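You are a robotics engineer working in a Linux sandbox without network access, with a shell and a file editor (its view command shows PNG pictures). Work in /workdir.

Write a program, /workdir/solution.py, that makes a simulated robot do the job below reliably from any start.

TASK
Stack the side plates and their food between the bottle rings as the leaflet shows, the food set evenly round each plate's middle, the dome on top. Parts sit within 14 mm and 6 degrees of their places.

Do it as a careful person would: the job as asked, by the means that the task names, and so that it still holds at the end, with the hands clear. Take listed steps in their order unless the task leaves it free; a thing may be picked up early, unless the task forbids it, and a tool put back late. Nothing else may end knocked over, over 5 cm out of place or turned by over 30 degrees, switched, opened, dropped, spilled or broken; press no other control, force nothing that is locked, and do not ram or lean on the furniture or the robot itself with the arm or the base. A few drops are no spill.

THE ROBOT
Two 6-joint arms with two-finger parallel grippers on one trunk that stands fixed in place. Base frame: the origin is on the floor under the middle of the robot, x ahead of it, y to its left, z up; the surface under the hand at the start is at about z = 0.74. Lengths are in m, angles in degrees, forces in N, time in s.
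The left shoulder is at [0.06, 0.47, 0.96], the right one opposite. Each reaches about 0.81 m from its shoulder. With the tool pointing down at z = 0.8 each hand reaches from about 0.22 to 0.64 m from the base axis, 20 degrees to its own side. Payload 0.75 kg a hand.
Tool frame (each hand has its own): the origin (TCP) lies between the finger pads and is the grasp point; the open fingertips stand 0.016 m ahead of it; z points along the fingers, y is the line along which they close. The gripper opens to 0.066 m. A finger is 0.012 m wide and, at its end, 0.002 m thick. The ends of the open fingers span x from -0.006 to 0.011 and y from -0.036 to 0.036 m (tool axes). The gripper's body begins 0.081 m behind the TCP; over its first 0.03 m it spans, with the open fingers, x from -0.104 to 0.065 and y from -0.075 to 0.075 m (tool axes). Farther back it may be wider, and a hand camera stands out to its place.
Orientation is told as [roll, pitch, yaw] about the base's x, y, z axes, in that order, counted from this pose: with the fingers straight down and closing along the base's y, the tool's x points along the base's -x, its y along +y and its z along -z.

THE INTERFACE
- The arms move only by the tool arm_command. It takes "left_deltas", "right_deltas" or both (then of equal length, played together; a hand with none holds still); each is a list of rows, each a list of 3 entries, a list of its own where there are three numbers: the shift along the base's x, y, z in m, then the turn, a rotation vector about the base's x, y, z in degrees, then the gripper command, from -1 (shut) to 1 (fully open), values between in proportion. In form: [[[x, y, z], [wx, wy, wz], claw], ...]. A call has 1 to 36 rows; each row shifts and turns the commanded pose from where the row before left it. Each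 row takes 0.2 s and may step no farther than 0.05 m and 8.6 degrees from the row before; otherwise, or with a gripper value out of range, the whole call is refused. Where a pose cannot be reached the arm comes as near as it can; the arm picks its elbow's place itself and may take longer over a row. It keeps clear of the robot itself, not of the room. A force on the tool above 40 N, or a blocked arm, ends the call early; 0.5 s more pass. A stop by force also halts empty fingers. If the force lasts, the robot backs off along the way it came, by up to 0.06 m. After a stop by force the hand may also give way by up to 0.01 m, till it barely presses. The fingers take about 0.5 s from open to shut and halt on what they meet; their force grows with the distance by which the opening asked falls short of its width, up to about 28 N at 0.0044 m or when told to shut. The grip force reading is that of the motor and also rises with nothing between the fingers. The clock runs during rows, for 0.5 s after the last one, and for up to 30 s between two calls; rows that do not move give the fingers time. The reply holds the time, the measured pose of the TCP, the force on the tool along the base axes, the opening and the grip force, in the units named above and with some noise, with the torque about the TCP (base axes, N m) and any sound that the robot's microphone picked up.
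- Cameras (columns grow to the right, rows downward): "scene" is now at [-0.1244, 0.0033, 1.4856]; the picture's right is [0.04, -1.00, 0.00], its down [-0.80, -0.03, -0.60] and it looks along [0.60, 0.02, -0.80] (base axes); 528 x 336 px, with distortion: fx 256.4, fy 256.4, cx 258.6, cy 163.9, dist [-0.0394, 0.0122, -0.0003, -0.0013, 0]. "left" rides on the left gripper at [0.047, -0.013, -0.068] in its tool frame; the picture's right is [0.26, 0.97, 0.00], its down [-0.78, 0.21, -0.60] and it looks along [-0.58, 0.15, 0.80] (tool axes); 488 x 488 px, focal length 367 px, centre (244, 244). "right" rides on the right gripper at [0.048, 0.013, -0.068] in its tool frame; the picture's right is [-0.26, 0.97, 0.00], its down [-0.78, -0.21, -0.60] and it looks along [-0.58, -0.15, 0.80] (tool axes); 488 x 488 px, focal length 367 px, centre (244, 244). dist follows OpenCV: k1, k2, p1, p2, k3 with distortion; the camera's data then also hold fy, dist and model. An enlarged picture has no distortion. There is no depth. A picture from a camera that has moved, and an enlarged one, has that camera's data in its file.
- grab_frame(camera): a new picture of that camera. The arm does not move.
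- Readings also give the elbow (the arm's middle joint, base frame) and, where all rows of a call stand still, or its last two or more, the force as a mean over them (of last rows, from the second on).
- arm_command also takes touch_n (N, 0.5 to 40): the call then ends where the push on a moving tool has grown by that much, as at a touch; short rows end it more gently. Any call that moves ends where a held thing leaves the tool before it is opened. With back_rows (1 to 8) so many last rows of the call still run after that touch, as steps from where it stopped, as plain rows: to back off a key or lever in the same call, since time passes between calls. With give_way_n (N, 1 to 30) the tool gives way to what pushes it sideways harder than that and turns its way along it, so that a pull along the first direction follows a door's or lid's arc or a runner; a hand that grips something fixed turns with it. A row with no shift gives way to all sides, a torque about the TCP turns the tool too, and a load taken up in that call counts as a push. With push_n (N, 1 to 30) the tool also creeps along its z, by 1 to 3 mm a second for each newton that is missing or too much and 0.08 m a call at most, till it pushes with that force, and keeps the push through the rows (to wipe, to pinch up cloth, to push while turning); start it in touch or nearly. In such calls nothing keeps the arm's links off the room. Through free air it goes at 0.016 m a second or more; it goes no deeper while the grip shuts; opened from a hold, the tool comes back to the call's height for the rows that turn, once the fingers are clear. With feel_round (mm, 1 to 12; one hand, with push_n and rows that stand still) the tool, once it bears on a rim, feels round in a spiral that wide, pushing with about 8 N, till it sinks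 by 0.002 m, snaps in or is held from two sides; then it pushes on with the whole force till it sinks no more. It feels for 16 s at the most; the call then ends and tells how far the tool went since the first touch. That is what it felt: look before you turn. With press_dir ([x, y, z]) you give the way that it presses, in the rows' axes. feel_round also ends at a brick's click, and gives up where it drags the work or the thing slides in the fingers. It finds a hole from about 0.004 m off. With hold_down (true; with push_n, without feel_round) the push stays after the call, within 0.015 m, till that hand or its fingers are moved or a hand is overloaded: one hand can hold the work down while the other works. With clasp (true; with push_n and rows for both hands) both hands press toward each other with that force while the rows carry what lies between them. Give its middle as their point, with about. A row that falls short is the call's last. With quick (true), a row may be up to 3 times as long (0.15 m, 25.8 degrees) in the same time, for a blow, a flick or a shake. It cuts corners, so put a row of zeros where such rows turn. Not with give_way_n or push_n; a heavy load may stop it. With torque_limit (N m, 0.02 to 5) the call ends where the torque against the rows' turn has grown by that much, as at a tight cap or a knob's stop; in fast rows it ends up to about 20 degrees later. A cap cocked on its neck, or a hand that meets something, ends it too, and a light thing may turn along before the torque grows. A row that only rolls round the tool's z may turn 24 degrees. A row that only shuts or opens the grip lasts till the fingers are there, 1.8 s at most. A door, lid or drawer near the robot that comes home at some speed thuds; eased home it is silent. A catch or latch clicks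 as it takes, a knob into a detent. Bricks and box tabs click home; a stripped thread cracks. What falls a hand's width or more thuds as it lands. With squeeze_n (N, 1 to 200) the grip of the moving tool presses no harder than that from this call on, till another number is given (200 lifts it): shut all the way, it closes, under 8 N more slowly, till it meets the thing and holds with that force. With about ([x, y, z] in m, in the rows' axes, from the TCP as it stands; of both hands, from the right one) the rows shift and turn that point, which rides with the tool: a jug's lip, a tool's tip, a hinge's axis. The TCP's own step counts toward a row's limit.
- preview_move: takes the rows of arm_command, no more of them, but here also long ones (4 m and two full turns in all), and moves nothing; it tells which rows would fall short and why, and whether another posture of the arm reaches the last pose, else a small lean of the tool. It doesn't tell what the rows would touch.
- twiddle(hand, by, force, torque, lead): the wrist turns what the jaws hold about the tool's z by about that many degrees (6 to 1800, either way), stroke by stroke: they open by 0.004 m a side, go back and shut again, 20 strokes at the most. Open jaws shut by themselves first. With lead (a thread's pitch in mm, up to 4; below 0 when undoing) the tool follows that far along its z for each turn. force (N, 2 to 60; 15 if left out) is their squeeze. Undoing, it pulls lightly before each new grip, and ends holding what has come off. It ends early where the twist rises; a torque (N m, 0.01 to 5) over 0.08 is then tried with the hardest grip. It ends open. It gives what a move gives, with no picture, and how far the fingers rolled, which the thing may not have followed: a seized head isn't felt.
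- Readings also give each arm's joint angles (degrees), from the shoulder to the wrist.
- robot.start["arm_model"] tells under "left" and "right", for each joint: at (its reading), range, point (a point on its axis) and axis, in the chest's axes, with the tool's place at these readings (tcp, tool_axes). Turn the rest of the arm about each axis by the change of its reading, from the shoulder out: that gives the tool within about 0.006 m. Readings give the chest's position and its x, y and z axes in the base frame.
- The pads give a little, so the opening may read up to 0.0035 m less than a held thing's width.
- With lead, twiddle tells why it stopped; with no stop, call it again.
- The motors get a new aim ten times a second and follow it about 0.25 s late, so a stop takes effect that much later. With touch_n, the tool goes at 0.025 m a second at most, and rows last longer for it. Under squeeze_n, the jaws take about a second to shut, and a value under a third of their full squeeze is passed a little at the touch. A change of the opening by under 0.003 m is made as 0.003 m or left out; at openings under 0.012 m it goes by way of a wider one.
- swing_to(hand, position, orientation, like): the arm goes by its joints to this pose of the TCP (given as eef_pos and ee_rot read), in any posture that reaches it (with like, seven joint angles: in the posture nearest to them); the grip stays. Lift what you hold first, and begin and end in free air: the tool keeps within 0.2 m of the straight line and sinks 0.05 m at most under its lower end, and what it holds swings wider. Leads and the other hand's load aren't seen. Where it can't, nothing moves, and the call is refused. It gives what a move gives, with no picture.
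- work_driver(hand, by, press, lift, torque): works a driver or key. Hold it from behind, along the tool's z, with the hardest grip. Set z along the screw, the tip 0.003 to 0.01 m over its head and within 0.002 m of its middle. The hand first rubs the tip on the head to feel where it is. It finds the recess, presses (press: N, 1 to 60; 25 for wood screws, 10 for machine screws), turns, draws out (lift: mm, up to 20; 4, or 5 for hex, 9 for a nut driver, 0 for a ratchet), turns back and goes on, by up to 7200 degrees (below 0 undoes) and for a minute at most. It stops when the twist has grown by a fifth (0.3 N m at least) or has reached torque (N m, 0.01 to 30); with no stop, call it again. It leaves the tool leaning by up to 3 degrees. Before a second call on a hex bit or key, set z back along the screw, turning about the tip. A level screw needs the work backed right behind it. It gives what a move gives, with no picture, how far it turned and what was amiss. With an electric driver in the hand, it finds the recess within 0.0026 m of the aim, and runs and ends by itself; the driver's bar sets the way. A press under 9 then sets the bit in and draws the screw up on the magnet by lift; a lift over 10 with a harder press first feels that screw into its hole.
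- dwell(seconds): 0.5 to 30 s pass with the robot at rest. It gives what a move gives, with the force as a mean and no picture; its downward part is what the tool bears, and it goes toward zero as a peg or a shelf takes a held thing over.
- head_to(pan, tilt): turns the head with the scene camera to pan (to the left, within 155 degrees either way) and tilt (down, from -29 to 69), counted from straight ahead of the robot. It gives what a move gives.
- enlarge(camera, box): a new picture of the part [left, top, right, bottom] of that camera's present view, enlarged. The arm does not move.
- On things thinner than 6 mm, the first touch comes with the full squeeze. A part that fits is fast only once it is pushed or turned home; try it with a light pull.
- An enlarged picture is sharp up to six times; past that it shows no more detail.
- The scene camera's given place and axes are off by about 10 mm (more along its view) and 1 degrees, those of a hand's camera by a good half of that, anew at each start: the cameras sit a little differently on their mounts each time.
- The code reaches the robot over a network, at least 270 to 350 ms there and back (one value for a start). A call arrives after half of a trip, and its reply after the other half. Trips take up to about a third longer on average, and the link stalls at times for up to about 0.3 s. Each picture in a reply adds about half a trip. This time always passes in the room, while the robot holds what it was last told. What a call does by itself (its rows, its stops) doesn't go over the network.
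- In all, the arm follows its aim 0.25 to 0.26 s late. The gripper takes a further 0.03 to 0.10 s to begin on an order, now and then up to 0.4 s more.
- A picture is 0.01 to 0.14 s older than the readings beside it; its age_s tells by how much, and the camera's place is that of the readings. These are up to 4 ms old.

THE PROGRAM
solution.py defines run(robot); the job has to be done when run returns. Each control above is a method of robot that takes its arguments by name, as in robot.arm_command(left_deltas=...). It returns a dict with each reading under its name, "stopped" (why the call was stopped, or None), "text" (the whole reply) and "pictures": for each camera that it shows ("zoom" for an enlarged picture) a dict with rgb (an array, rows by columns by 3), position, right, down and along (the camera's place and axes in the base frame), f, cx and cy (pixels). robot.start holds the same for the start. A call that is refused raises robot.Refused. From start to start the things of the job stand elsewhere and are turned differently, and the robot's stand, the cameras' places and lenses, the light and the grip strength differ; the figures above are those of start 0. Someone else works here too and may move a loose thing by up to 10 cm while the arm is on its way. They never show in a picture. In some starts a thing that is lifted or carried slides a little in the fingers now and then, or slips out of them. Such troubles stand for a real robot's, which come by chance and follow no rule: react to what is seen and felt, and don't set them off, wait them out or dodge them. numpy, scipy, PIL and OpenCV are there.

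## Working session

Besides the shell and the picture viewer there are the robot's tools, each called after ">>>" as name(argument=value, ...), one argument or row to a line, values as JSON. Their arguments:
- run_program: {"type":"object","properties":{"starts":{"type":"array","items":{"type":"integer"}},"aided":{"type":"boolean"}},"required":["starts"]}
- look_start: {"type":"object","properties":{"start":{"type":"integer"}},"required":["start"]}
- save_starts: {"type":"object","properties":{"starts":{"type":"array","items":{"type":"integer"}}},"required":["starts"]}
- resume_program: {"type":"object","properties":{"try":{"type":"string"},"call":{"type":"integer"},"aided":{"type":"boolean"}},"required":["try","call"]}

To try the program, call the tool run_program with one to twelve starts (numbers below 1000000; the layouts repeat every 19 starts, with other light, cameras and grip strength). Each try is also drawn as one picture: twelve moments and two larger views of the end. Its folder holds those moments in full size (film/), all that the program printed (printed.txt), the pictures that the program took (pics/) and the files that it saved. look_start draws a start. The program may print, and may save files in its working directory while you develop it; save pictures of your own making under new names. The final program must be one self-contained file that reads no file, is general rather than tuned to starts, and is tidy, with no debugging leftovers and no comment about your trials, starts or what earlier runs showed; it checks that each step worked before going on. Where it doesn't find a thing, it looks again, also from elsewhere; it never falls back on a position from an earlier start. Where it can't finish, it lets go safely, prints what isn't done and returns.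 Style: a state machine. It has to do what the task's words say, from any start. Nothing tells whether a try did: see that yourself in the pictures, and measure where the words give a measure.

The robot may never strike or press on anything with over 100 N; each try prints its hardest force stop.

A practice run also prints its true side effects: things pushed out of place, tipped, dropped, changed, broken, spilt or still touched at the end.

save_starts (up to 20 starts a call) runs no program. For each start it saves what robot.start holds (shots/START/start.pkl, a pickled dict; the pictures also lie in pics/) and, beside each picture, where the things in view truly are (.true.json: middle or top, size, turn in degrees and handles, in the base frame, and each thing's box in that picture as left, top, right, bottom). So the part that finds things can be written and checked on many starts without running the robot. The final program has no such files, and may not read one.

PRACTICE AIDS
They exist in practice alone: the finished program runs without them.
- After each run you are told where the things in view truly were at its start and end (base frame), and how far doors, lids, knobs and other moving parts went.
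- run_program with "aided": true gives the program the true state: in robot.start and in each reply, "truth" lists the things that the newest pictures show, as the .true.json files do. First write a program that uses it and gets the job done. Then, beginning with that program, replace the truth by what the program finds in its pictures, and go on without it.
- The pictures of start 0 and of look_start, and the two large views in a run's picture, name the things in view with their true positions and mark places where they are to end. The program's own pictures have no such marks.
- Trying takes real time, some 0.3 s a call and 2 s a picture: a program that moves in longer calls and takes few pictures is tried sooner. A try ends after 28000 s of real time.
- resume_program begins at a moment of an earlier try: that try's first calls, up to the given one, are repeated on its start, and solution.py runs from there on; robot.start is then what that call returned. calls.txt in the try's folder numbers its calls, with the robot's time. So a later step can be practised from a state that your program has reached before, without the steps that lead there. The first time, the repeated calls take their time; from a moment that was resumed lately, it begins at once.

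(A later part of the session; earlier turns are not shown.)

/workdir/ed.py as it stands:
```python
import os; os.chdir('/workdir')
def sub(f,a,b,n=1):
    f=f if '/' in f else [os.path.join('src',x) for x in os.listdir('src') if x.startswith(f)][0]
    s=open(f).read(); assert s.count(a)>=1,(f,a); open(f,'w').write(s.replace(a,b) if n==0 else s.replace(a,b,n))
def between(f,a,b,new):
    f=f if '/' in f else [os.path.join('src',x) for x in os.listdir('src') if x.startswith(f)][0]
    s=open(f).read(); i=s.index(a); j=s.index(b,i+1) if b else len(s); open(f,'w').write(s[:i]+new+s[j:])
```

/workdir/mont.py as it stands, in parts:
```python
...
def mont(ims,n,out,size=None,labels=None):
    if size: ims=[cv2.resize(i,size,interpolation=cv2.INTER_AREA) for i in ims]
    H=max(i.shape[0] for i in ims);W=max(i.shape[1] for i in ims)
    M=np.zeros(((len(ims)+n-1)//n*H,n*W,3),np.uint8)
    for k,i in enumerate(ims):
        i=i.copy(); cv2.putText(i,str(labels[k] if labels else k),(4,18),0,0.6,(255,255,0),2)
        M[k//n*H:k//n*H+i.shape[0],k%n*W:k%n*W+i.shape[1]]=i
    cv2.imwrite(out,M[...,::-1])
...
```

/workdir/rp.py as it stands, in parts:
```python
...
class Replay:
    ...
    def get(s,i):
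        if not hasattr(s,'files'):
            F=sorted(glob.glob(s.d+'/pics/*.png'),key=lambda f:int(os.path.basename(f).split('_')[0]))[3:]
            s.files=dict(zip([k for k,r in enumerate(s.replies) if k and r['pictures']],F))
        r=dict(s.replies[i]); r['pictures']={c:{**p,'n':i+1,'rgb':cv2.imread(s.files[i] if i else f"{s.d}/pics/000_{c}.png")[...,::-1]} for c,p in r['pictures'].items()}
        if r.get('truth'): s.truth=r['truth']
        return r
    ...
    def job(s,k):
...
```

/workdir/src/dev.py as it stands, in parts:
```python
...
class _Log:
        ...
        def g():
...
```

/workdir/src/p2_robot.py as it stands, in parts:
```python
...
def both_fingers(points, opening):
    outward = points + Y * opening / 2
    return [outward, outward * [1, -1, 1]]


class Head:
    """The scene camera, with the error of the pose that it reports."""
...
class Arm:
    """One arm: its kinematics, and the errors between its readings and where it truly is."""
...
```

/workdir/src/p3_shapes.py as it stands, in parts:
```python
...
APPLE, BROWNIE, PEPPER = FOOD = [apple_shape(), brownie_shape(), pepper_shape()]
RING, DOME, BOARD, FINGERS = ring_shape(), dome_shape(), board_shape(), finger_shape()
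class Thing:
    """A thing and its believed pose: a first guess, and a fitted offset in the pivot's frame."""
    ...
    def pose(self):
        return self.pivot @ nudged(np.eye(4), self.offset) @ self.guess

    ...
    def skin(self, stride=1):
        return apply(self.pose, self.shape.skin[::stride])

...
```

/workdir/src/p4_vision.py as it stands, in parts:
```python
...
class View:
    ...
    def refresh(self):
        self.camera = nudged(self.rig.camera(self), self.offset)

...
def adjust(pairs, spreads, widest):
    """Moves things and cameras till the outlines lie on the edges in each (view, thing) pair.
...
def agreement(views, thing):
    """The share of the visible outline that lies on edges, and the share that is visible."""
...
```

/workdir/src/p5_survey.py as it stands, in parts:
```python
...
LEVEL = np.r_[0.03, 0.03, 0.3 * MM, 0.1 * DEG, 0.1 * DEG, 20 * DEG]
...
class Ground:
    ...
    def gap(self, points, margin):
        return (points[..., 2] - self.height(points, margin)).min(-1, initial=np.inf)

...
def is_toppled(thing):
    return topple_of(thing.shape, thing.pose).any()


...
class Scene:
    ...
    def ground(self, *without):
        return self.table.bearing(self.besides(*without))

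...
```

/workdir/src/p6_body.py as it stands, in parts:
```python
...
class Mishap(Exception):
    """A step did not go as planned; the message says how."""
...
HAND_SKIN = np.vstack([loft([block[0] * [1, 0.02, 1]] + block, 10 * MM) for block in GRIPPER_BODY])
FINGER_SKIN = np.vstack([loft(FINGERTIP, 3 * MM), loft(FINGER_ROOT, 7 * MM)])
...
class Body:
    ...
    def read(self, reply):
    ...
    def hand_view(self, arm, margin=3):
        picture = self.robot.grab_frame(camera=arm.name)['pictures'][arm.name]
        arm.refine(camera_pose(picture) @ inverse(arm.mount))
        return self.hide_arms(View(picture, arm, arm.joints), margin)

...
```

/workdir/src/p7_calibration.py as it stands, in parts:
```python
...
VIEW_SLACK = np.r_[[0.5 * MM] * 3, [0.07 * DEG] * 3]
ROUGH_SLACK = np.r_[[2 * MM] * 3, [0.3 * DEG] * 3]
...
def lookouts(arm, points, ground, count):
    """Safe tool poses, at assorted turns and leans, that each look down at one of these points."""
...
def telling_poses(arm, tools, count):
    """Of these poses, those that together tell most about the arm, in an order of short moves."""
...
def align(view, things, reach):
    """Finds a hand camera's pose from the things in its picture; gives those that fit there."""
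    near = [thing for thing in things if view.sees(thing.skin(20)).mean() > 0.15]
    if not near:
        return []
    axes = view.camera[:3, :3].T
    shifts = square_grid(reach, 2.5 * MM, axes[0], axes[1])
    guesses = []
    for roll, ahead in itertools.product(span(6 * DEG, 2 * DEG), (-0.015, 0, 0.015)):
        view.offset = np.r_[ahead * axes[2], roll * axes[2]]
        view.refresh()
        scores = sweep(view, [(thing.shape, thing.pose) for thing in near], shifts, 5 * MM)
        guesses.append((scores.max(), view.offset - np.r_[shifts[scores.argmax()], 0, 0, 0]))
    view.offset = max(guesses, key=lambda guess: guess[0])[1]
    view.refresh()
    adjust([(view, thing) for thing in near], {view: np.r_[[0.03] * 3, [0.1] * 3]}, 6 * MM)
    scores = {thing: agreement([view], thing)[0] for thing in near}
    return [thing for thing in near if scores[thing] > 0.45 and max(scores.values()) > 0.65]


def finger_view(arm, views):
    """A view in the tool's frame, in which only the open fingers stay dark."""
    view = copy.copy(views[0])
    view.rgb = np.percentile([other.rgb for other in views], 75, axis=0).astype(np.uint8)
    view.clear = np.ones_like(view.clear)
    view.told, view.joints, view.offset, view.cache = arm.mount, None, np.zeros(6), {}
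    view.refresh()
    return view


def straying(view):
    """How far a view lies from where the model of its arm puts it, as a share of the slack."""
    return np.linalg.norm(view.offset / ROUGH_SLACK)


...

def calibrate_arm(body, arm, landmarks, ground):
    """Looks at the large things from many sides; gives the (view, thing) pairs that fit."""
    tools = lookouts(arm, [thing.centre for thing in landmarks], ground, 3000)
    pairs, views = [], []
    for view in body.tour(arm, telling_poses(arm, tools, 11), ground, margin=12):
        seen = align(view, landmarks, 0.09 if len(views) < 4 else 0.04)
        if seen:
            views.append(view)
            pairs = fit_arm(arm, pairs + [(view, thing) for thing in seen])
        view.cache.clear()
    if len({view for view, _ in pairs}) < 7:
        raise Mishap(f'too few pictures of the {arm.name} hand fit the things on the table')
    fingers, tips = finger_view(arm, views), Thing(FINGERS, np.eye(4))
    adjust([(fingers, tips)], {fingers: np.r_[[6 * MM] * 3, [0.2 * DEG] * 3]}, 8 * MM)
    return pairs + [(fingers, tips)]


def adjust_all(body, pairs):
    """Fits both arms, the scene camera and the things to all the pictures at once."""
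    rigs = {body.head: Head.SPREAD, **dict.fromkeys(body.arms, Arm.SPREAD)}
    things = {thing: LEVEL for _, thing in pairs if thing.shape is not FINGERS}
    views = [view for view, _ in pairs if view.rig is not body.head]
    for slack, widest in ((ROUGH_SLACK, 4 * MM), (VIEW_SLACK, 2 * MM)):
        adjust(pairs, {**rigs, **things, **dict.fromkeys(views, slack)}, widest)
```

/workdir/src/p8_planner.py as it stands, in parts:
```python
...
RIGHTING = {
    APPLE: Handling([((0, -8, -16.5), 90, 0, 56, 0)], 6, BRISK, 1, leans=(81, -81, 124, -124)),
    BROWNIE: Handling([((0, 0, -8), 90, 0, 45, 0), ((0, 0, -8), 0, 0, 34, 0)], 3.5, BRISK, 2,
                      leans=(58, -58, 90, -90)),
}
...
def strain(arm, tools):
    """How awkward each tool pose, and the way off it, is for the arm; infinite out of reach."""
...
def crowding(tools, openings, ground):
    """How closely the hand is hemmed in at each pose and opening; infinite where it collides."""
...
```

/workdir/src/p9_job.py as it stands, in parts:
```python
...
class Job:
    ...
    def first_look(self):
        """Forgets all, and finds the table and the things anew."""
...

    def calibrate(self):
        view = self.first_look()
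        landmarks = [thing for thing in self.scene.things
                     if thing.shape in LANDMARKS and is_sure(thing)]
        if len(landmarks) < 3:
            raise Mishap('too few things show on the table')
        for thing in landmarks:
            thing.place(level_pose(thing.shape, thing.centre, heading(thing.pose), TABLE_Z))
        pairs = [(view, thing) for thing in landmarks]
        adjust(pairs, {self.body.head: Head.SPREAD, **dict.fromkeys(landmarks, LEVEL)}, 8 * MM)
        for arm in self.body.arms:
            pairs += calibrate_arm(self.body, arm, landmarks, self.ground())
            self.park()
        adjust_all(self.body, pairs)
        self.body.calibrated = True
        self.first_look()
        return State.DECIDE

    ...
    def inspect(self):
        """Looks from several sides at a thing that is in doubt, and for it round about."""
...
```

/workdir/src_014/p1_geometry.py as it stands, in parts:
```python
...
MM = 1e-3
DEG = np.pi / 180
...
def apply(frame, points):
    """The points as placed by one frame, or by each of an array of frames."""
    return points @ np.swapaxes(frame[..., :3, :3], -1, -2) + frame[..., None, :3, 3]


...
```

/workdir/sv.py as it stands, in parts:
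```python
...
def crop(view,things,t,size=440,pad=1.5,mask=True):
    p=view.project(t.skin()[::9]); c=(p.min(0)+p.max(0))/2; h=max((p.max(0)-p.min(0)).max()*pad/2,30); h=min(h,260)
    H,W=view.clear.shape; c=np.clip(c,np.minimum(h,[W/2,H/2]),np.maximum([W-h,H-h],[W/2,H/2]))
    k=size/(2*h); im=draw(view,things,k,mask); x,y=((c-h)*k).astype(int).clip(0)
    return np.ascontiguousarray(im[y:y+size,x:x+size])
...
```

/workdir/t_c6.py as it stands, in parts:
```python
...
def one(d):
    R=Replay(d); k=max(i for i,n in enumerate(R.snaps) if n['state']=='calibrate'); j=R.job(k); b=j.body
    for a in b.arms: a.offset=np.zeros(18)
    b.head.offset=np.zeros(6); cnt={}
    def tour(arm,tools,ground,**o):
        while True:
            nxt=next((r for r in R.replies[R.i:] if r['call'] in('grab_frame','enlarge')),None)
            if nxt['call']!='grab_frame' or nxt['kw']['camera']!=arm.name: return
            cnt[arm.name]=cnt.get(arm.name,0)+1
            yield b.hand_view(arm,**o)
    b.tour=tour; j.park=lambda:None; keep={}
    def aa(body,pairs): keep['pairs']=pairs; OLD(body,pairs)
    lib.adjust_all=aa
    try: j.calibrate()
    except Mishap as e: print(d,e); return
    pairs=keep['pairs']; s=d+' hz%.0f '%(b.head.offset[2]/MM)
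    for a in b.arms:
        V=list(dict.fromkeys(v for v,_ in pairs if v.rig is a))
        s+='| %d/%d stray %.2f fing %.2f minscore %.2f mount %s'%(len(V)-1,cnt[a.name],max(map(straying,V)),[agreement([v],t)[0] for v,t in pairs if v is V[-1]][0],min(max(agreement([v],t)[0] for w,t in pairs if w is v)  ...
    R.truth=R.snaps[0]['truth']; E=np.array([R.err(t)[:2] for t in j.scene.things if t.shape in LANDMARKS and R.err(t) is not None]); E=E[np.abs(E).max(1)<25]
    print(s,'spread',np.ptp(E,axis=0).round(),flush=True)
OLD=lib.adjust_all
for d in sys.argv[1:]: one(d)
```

```bash
cd /workdir && python3 - <<'E'
from ed import *
between('p7','def finger_view',None,'''def calibrate_arm(body, arm, landmarks, ground):
    """Looks at the large things from many sides; gives the (view, thing) pairs that fit."""
    tools = lookouts(arm, [thing.centre for thing in landmarks], ground, 3000)
    pairs, views = [], []
    for view in body.tour(arm, telling_poses(arm, tools, 11), ground, margin=12):
        seen = align(view, landmarks, 0.09 if len(views) < 4 else 0.05)
        if seen:
            views.append(view)
            pairs += [(view, thing) for thing in seen]
            adjust(pairs, {arm: Arm.SPREAD, **dict.fromkeys(views, 2 * ROUGH_SLACK)}, 3 * MM)
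        view.cache.clear()
    return pairs


def sight_fingers(arm, views):
    """A (view, thing) pair in the tool's frame, in which only the open fingers stay dark."""
    view, fingers = copy.copy(views[0]), Thing(FINGERS, np.eye(4))
    view.rgb = np.percentile([other.rgb for other in views], 75, axis=0).astype(np.uint8)
    view.clear = np.ones_like(view.clear)
    view.told, view.joints, view.offset, view.cache = arm.mount, None, np.zeros(6), {}
    view.refresh()
    adjust([(view, fingers)], {view: np.r_[[6 * MM] * 3, [0.2 * DEG] * 3]}, 8 * MM)
    return view, fingers


def adjust_all(body, pairs, leniency):
    """Fits both arms, the scene camera and the things at once, to the pictures that agree."""
    free = {body.head: Head.SPREAD, **dict.fromkeys(body.arms, Arm.SPREAD),
            **{thing: LEVEL for _, thing in pairs}}

    def refit(slack, widest):
        """Gives how far the worst view lies from where its arm's model puts it, and that view."""
        views = [view for view, _ in pairs if view.rig is not body.head]
        adjust(pairs, {**free, **dict.fromkeys(views, slack)}, widest)
        return max(((np.linalg.norm(view.offset / ROUGH_SLACK), view) for view in views),
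                   key=lambda entry: entry[0])

    while True:
        sights = {arm: list(dict.fromkeys(view for view, _ in pairs if view.rig is arm))
                  for arm in body.arms}
        if min(map(len, sights.values())) < 7:
            raise Mishap('too few pictures of a hand fit the things on the table')
        misfit, worst = refit(ROUGH_SLACK, 4 * MM)
        if misfit < 2 * leniency:
            break
        pairs = [(view, thing) for view, thing in pairs if view is not worst]
    fingers = [sight_fingers(arm, views) for arm, views in sights.items()]
    pairs = pairs + fingers
    refit(ROUGH_SLACK, 4 * MM)
    if (refit(VIEW_SLACK, 2 * MM)[0] > 1.3 * leniency
            or min(agreement([view], thing)[0] for view, thing in fingers) * leniency < 0.7):
        raise Mishap('the cameras do not agree')
''')
sub('p9','''    def calibrate(self):
        view = self.first_look()
''','''    def calibrate(self):
        """Learns where the cameras and the hands truly are, from the large things on the table."""
        for rig in [self.body.head] + self.body.arms:
            rig.offset[:] = 0
        view = self.first_look()
''')
sub('p9','adjust_all(self.body, pairs)','adjust_all(self.body, pairs, 1 + 0.1 * self.mishaps)')
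s=open('t_c6.py').read()
s=s.replace("""    def aa(body,pairs): keep['pairs']=pairs; OLD(body,pairs)
    lib.adjust_all=aa
""","""    def aa(pairs,spreads,w):
        OLD(pairs,spreads,w); keep['pairs']=pairs
        if b.head in spreads and b.arms[0] in spreads: keep['all']=pairs; keep.setdefault('m',[]).append('%.1f'%max(straying(v) for v,_ in pairs))
    lib.adjust=aa
""").replace("OLD=lib.adjust_all","OLD=lib.adjust\nstraying=lambda v:np.linalg.norm(v.offset/ROUGH_SLACK)").replace("pairs=keep['pairs']; s=d+","pairs=keep['all']; s=d+str(keep['m'])+").replace("print(d,e)","print(d,e,keep.get('m'))")
open('t_c6.py','w').write(s)
E
(python3 t_c6.py 016_start49 016_start38 016_start42 016_start44 016_start45 016_start46 015_start4 015_start6 015_start8 > v/a1.txt 2>&1 &  python3 t_c6.py 015_start9 015_start12 015_start13 014_start0 014_start3 014_start5 014_start7 014_start10 014_start11 > v/a2.txt 2>&1; wait); cat v/a1.txt v/a2.txt; sed -i 's/max(scores.values()) > 0.65/max(scores.values()) > 0.45/' src/p7*; python3 t_c6.py 016_start49;  sed -i 's/max(scores.values()) > 0.45/max(scores.values()) > 0.65/' src/p7*
```

```text
016_start49['1.1', '1.1', '0.6'] hz21 | 11/11 stray 0.57 fing 0.85 minscore 0.89 mount [-3.  3. -1.]| 10/11 stray 0.47 fing 0.82 minscore 0.83 mount [-10.  -2.   8.] spread [4. 5.]
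016_start38['1.4', '1.4', '0.6'] hz-7 | 11/11 stray 0.64 fing 0.83 minscore 0.88 mount [ 2. -1.  5.]| 11/11 stray 0.43 fing 0.86 minscore 0.79 mount [-2. -5.  3.] spread [2. 4.]
016_start42['1.3', '1.2', '0.5'] hz2 | 11/11 stray 0.55 fing 0.87 minscore 0.81 mount [-2. -1.  8.]| 11/11 stray 0.40 fing 0.89 minscore 0.85 mount [6. 2. 3.] spread [4. 5.]
016_start44['1.5', '1.5', '0.8'] hz-7 | 11/11 stray 0.59 fing 0.86 minscore 0.92 mount [-5. -1.  5.]| 11/11 stray 0.77 fing 0.88 minscore 0.81 mount [ 4. -1. -1.] spread [3. 4.]
016_start45['1.2', '1.3', '0.6'] hz-12 | 11/11 stray 0.63 fing 0.83 minscore 0.91 mount [ 1. -5. -7.]| 11/11 stray 0.57 fing 0.86 minscore 0.76 mount [-6.  3.  6.] spread [9. 5.]
016_start46['1.2', '1.2', '0.6'] hz5 | 11/11 stray 0.55 fing 0.86 minscore 0.92 mount [-3.  2. -7.]| 11/11 stray 0.58 fing 0.88 minscore 0.86 mount [ 1.  9. -5.] spread [4. 5.]
Traceback (most recent call last):
  File "/workdir/t_c6.py", line 28, in <module>
    for d in sys.argv[1:]: one(d)
                           ~~~^^^
  File "/workdir/t_c6.py", line 18, in one
    try: j.calibrate()
         ~~~~~~~~~~~^^
  File "/workdir/src/p9_job.py", line 250, in calibrate
    pairs += calibrate_arm(self.body, arm, landmarks, self.ground())
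             ~~~~~~~~~~~~~^^^^^^^^^^^^^^^^^^^^^^^^^^^^^^^^^^^^^^^^^^
  File "/workdir/src/p7_calibration.py", line 81, in calibrate_arm
    for view in body.tour(arm, telling_poses(arm, tools, 11), ground, margin=12):
                ~~~~~~~~~^^^^^^^^^^^^^^^^^^^^^^^^^^^^^^^^^^^^^^^^^^^^^^^^^^^^^^^
  File "/workdir/t_c6.py", line 10, in tour
    if nxt['call']!='grab_frame' or nxt['kw']['camera']!=arm.name: return
       ~~~^^^^^^^^
TypeError: 'NoneType' object is not subscriptable
015_start9['18.5', '3.5', '1.3', '1.3', '0.8'] hz5 | 10/10 stray 0.82 fing 0.85 minscore 0.82 mount [ 2.  6. -6.]| 8/10 stray 0.32 fing 0.87 minscore 0.81 mount [-9. -3. 15.] spread [1. 4.]
015_start12['1.4', '1.4', '0.6'] hz-0 | 10/10 stray 0.58 fing 0.85 minscore 0.91 mount [-3. -4.  2.]| 10/10 stray 0.41 fing 0.87 minscore 0.81 mount [ 3.  4. -7.] spread [1. 5.]
015_start13['1.6', '1.5', '0.5'] hz-4 | 10/10 stray 0.52 fing 0.89 minscore 0.89 mount [  1.   5. -10.]| 10/10 stray 0.55 fing 0.87 minscore 0.74 mount [-7. -1. 12.] spread [4. 5.]
014_start0['1.2', '1.2', '0.6'] hz1 | 10/10 stray 0.60 fing 0.84 minscore 0.89 mount [10.  4. -1.]| 10/10 stray 0.54 fing 0.87 minscore 0.77 mount [  2.   2. -11.] spread [1. 4.]
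014_start3['1.0', '1.2', '0.7'] hz5 | 10/10 stray 0.75 fing 0.82 minscore 0.87 mount [ 6. -9. -7.]| 10/10 stray 0.41 fing 0.88 minscore 0.85 mount [-4. -7. 12.] spread [2. 5.]
014_start5['1.3', '1.2', '0.7'] hz2 | 10/10 stray 0.69 fing 0.87 minscore 0.83 mount [ 3. -6. -2.]| 10/10 stray 0.66 fing 0.89 minscore 0.85 mount [ 5.  3. -7.] spread [8. 6.]
014_start7['1.1', '1.1', '0.7'] hz3 | 10/10 stray 0.68 fing 0.87 minscore 0.89 mount [  7.   4. -16.]| 10/10 stray 0.40 fing 0.87 minscore 0.86 mount [-1.  3. -4.] spread [10.  6.]
014_start10['1.4', '1.5', '0.9'] hz10 | 10/10 stray 0.60 fing 0.84 minscore 0.84 mount [-10.   0.   7.]| 10/10 stray 0.87 fing 0.85 minscore 0.81 mount [-1.  2. -1.] spread [3. 5.]
014_start11['1.7', '1.8', '0.9'] hz5 | 10/10 stray 0.66 fing 0.83 minscore 0.88 mount [-2.  4.  6.]| 10/10 stray 0.89 fing 0.77 minscore 0.81 mount [-4. -1. -4.] spread [7. 6.]
016_start49['13.4', '1.1', '1.2', '0.6'] hz21 | 11/11 stray 0.56 fing 0.85 minscore 0.89 mount [-3.  3. -1.]| 10/11 stray 0.47 fing 0.82 minscore 0.83 mount [-10.  -2.   8.] spread [4. 5.]
```

```bash
cd /workdir && sed -i 's/if misfit < 2 \* leniency/if misfit < 2.2 * leniency/' src/p7* && cat > t_d.py <<'E'
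from rp import *
ims=[]
for d,k in (('016_start45',36),('016_start46',36)):
    R=Replay(d); j=R.job(k); t=[t for t in j.scene.things if is_toppled(t)][0]; g=j.scene.ground(t); a=j.body.arms[1]; h=RIGHTING[APPLE]
    print(d,t.pose.round(3),j.site,t.skin()[:,2].min())
    tools=t.pose@h.holds
    print(strain(a,tools).round(1)); print(crowding(tools,np.full(len(tools),.062),g))
    for T in tools[4:]:
        print([round(g.gap(apply(T,f),0)/MM) for f in both_fingers(FINGER_SKIN,.062)],round(g.gap(apply(T,HAND_SKIN),.012)/MM))
    i=max(i for i in range(R.i) if R.replies[i]['call']=='grab_frame') if d[-1]=='5' else R.snaps[19]['call']
    j=R.job(34 if d[-1]=='5' else 18); got=[]
    def tour(arm,tools,ground,**o):
        for _ in range(3): got.append(j.body.hand_view(arm)); yield got[-1]
    j.body.tour=tour; j.park=lambda:None; j.inspect(); t=[t for t in j.scene.things if is_toppled(t)][0]
    from sv import crop
    ims+=[crop(v,[t],t,pad=3) for v in got]
mont(ims,3,'v/o.png')
E
python3 t_d.py
```

```text
016_start45 [[-0.626  0.212 -0.75   0.473]
 [ 0.747  0.438 -0.5   -0.643]
 [ 0.223 -0.874 -0.433  0.755]
 [ 0.     0.     0.     1.   ]] [ 0.5219 -0.5944] 0.7452285198887906
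[inf inf 1.6 1.6 inf inf 0.4 0.4]
[inf inf inf inf inf inf inf inf]
[-71, -38] -139
[-38, -72] -176
[-1, 18] 52
[18, -1] 66
016_start46 [[ 0.679 -0.733  0.041  0.52 ]
 [-0.649 -0.574  0.499 -0.574]
 [-0.342 -0.366 -0.866  0.755]
 [ 0.     0.     0.     1.   ]] [ 0.4227 -0.6269] 0.742250332019614
[inf inf inf inf 7.8 7.8 inf inf]
[inf inf inf inf inf inf inf 1.4]
[-5, -32] -1242
[-32, -4] -1247
[23, -1] 32
[3, 25] 28
```

View /workdir/v/o.png

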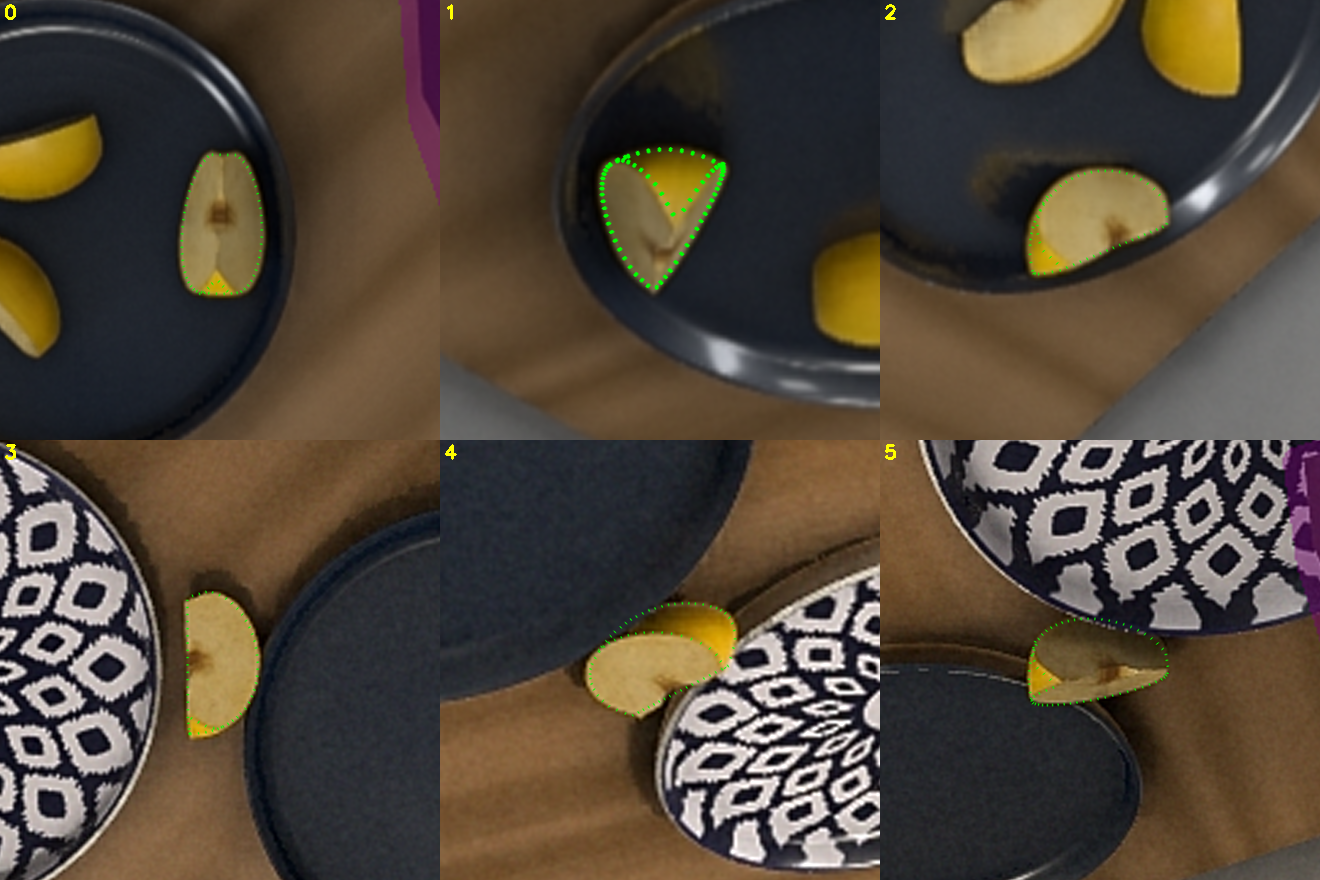

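```bash
cd /workdir && ls && wc -l src/* && cat build.sh
```

```text
build.sh
calfit.py
calreg.py
cases.pkl
e1.py
e2.py
e3.py
e4.py
e5.py
e6.py
e7.py
ed.py
explib.py
fing.py
grip.py
kin0.py
leaf.py
lib.py
mk.sh
mkcases.py
mont.py
montage.py
ov.py
pics
pr.sh
rp.py
runs
servo.py
shots
solution.py
src
src_014
start0
sv.py
t_ac.py
t_ac2.py
t_ap.py
t_ap2.py
t_b.py
t_c5.py
t_c6.py
t_c7.py
t_cal.py
t_cal4.py
t_ck.py
t_ck2.py
t_ck3.py
t_col.py
t_cp.py
t_cp2.py
t_d.py
t_fl.py
t_h2.py
t_hold.py
t_in.py
t_in2.py
t_plan.py
t_plan2.py
t_q.py
t_right.py
t_s2.py
t_shape0.py
t_shape1.py
t_shape2.py
t_shape3.py
t_slide.py
t_surv.py
t_sv.py
t_tv.py
t_x.py
t_z.py
trk.py
v
    89 src/dev.py
   134 src/p1_geometry.py
   151 src/p2_robot.py
   156 src/p3_shapes.py
   301 src/p4_vision.py
   418 src/p5_survey.py
   252 src/p6_body.py
   128 src/p7_calibration.py
   245 src/p8_planner.py
   467 src/p9_job.py
  2341 total
#!/bin/bash
cd /workdir; cat src/p*.py > solution.py; [ -n "$1" ] && { cat src/dev.py; echo "$2"; } >> solution.py; python3 -c "compile(open('solution.py').read(),'s','exec')"; wc -l solution.py
```

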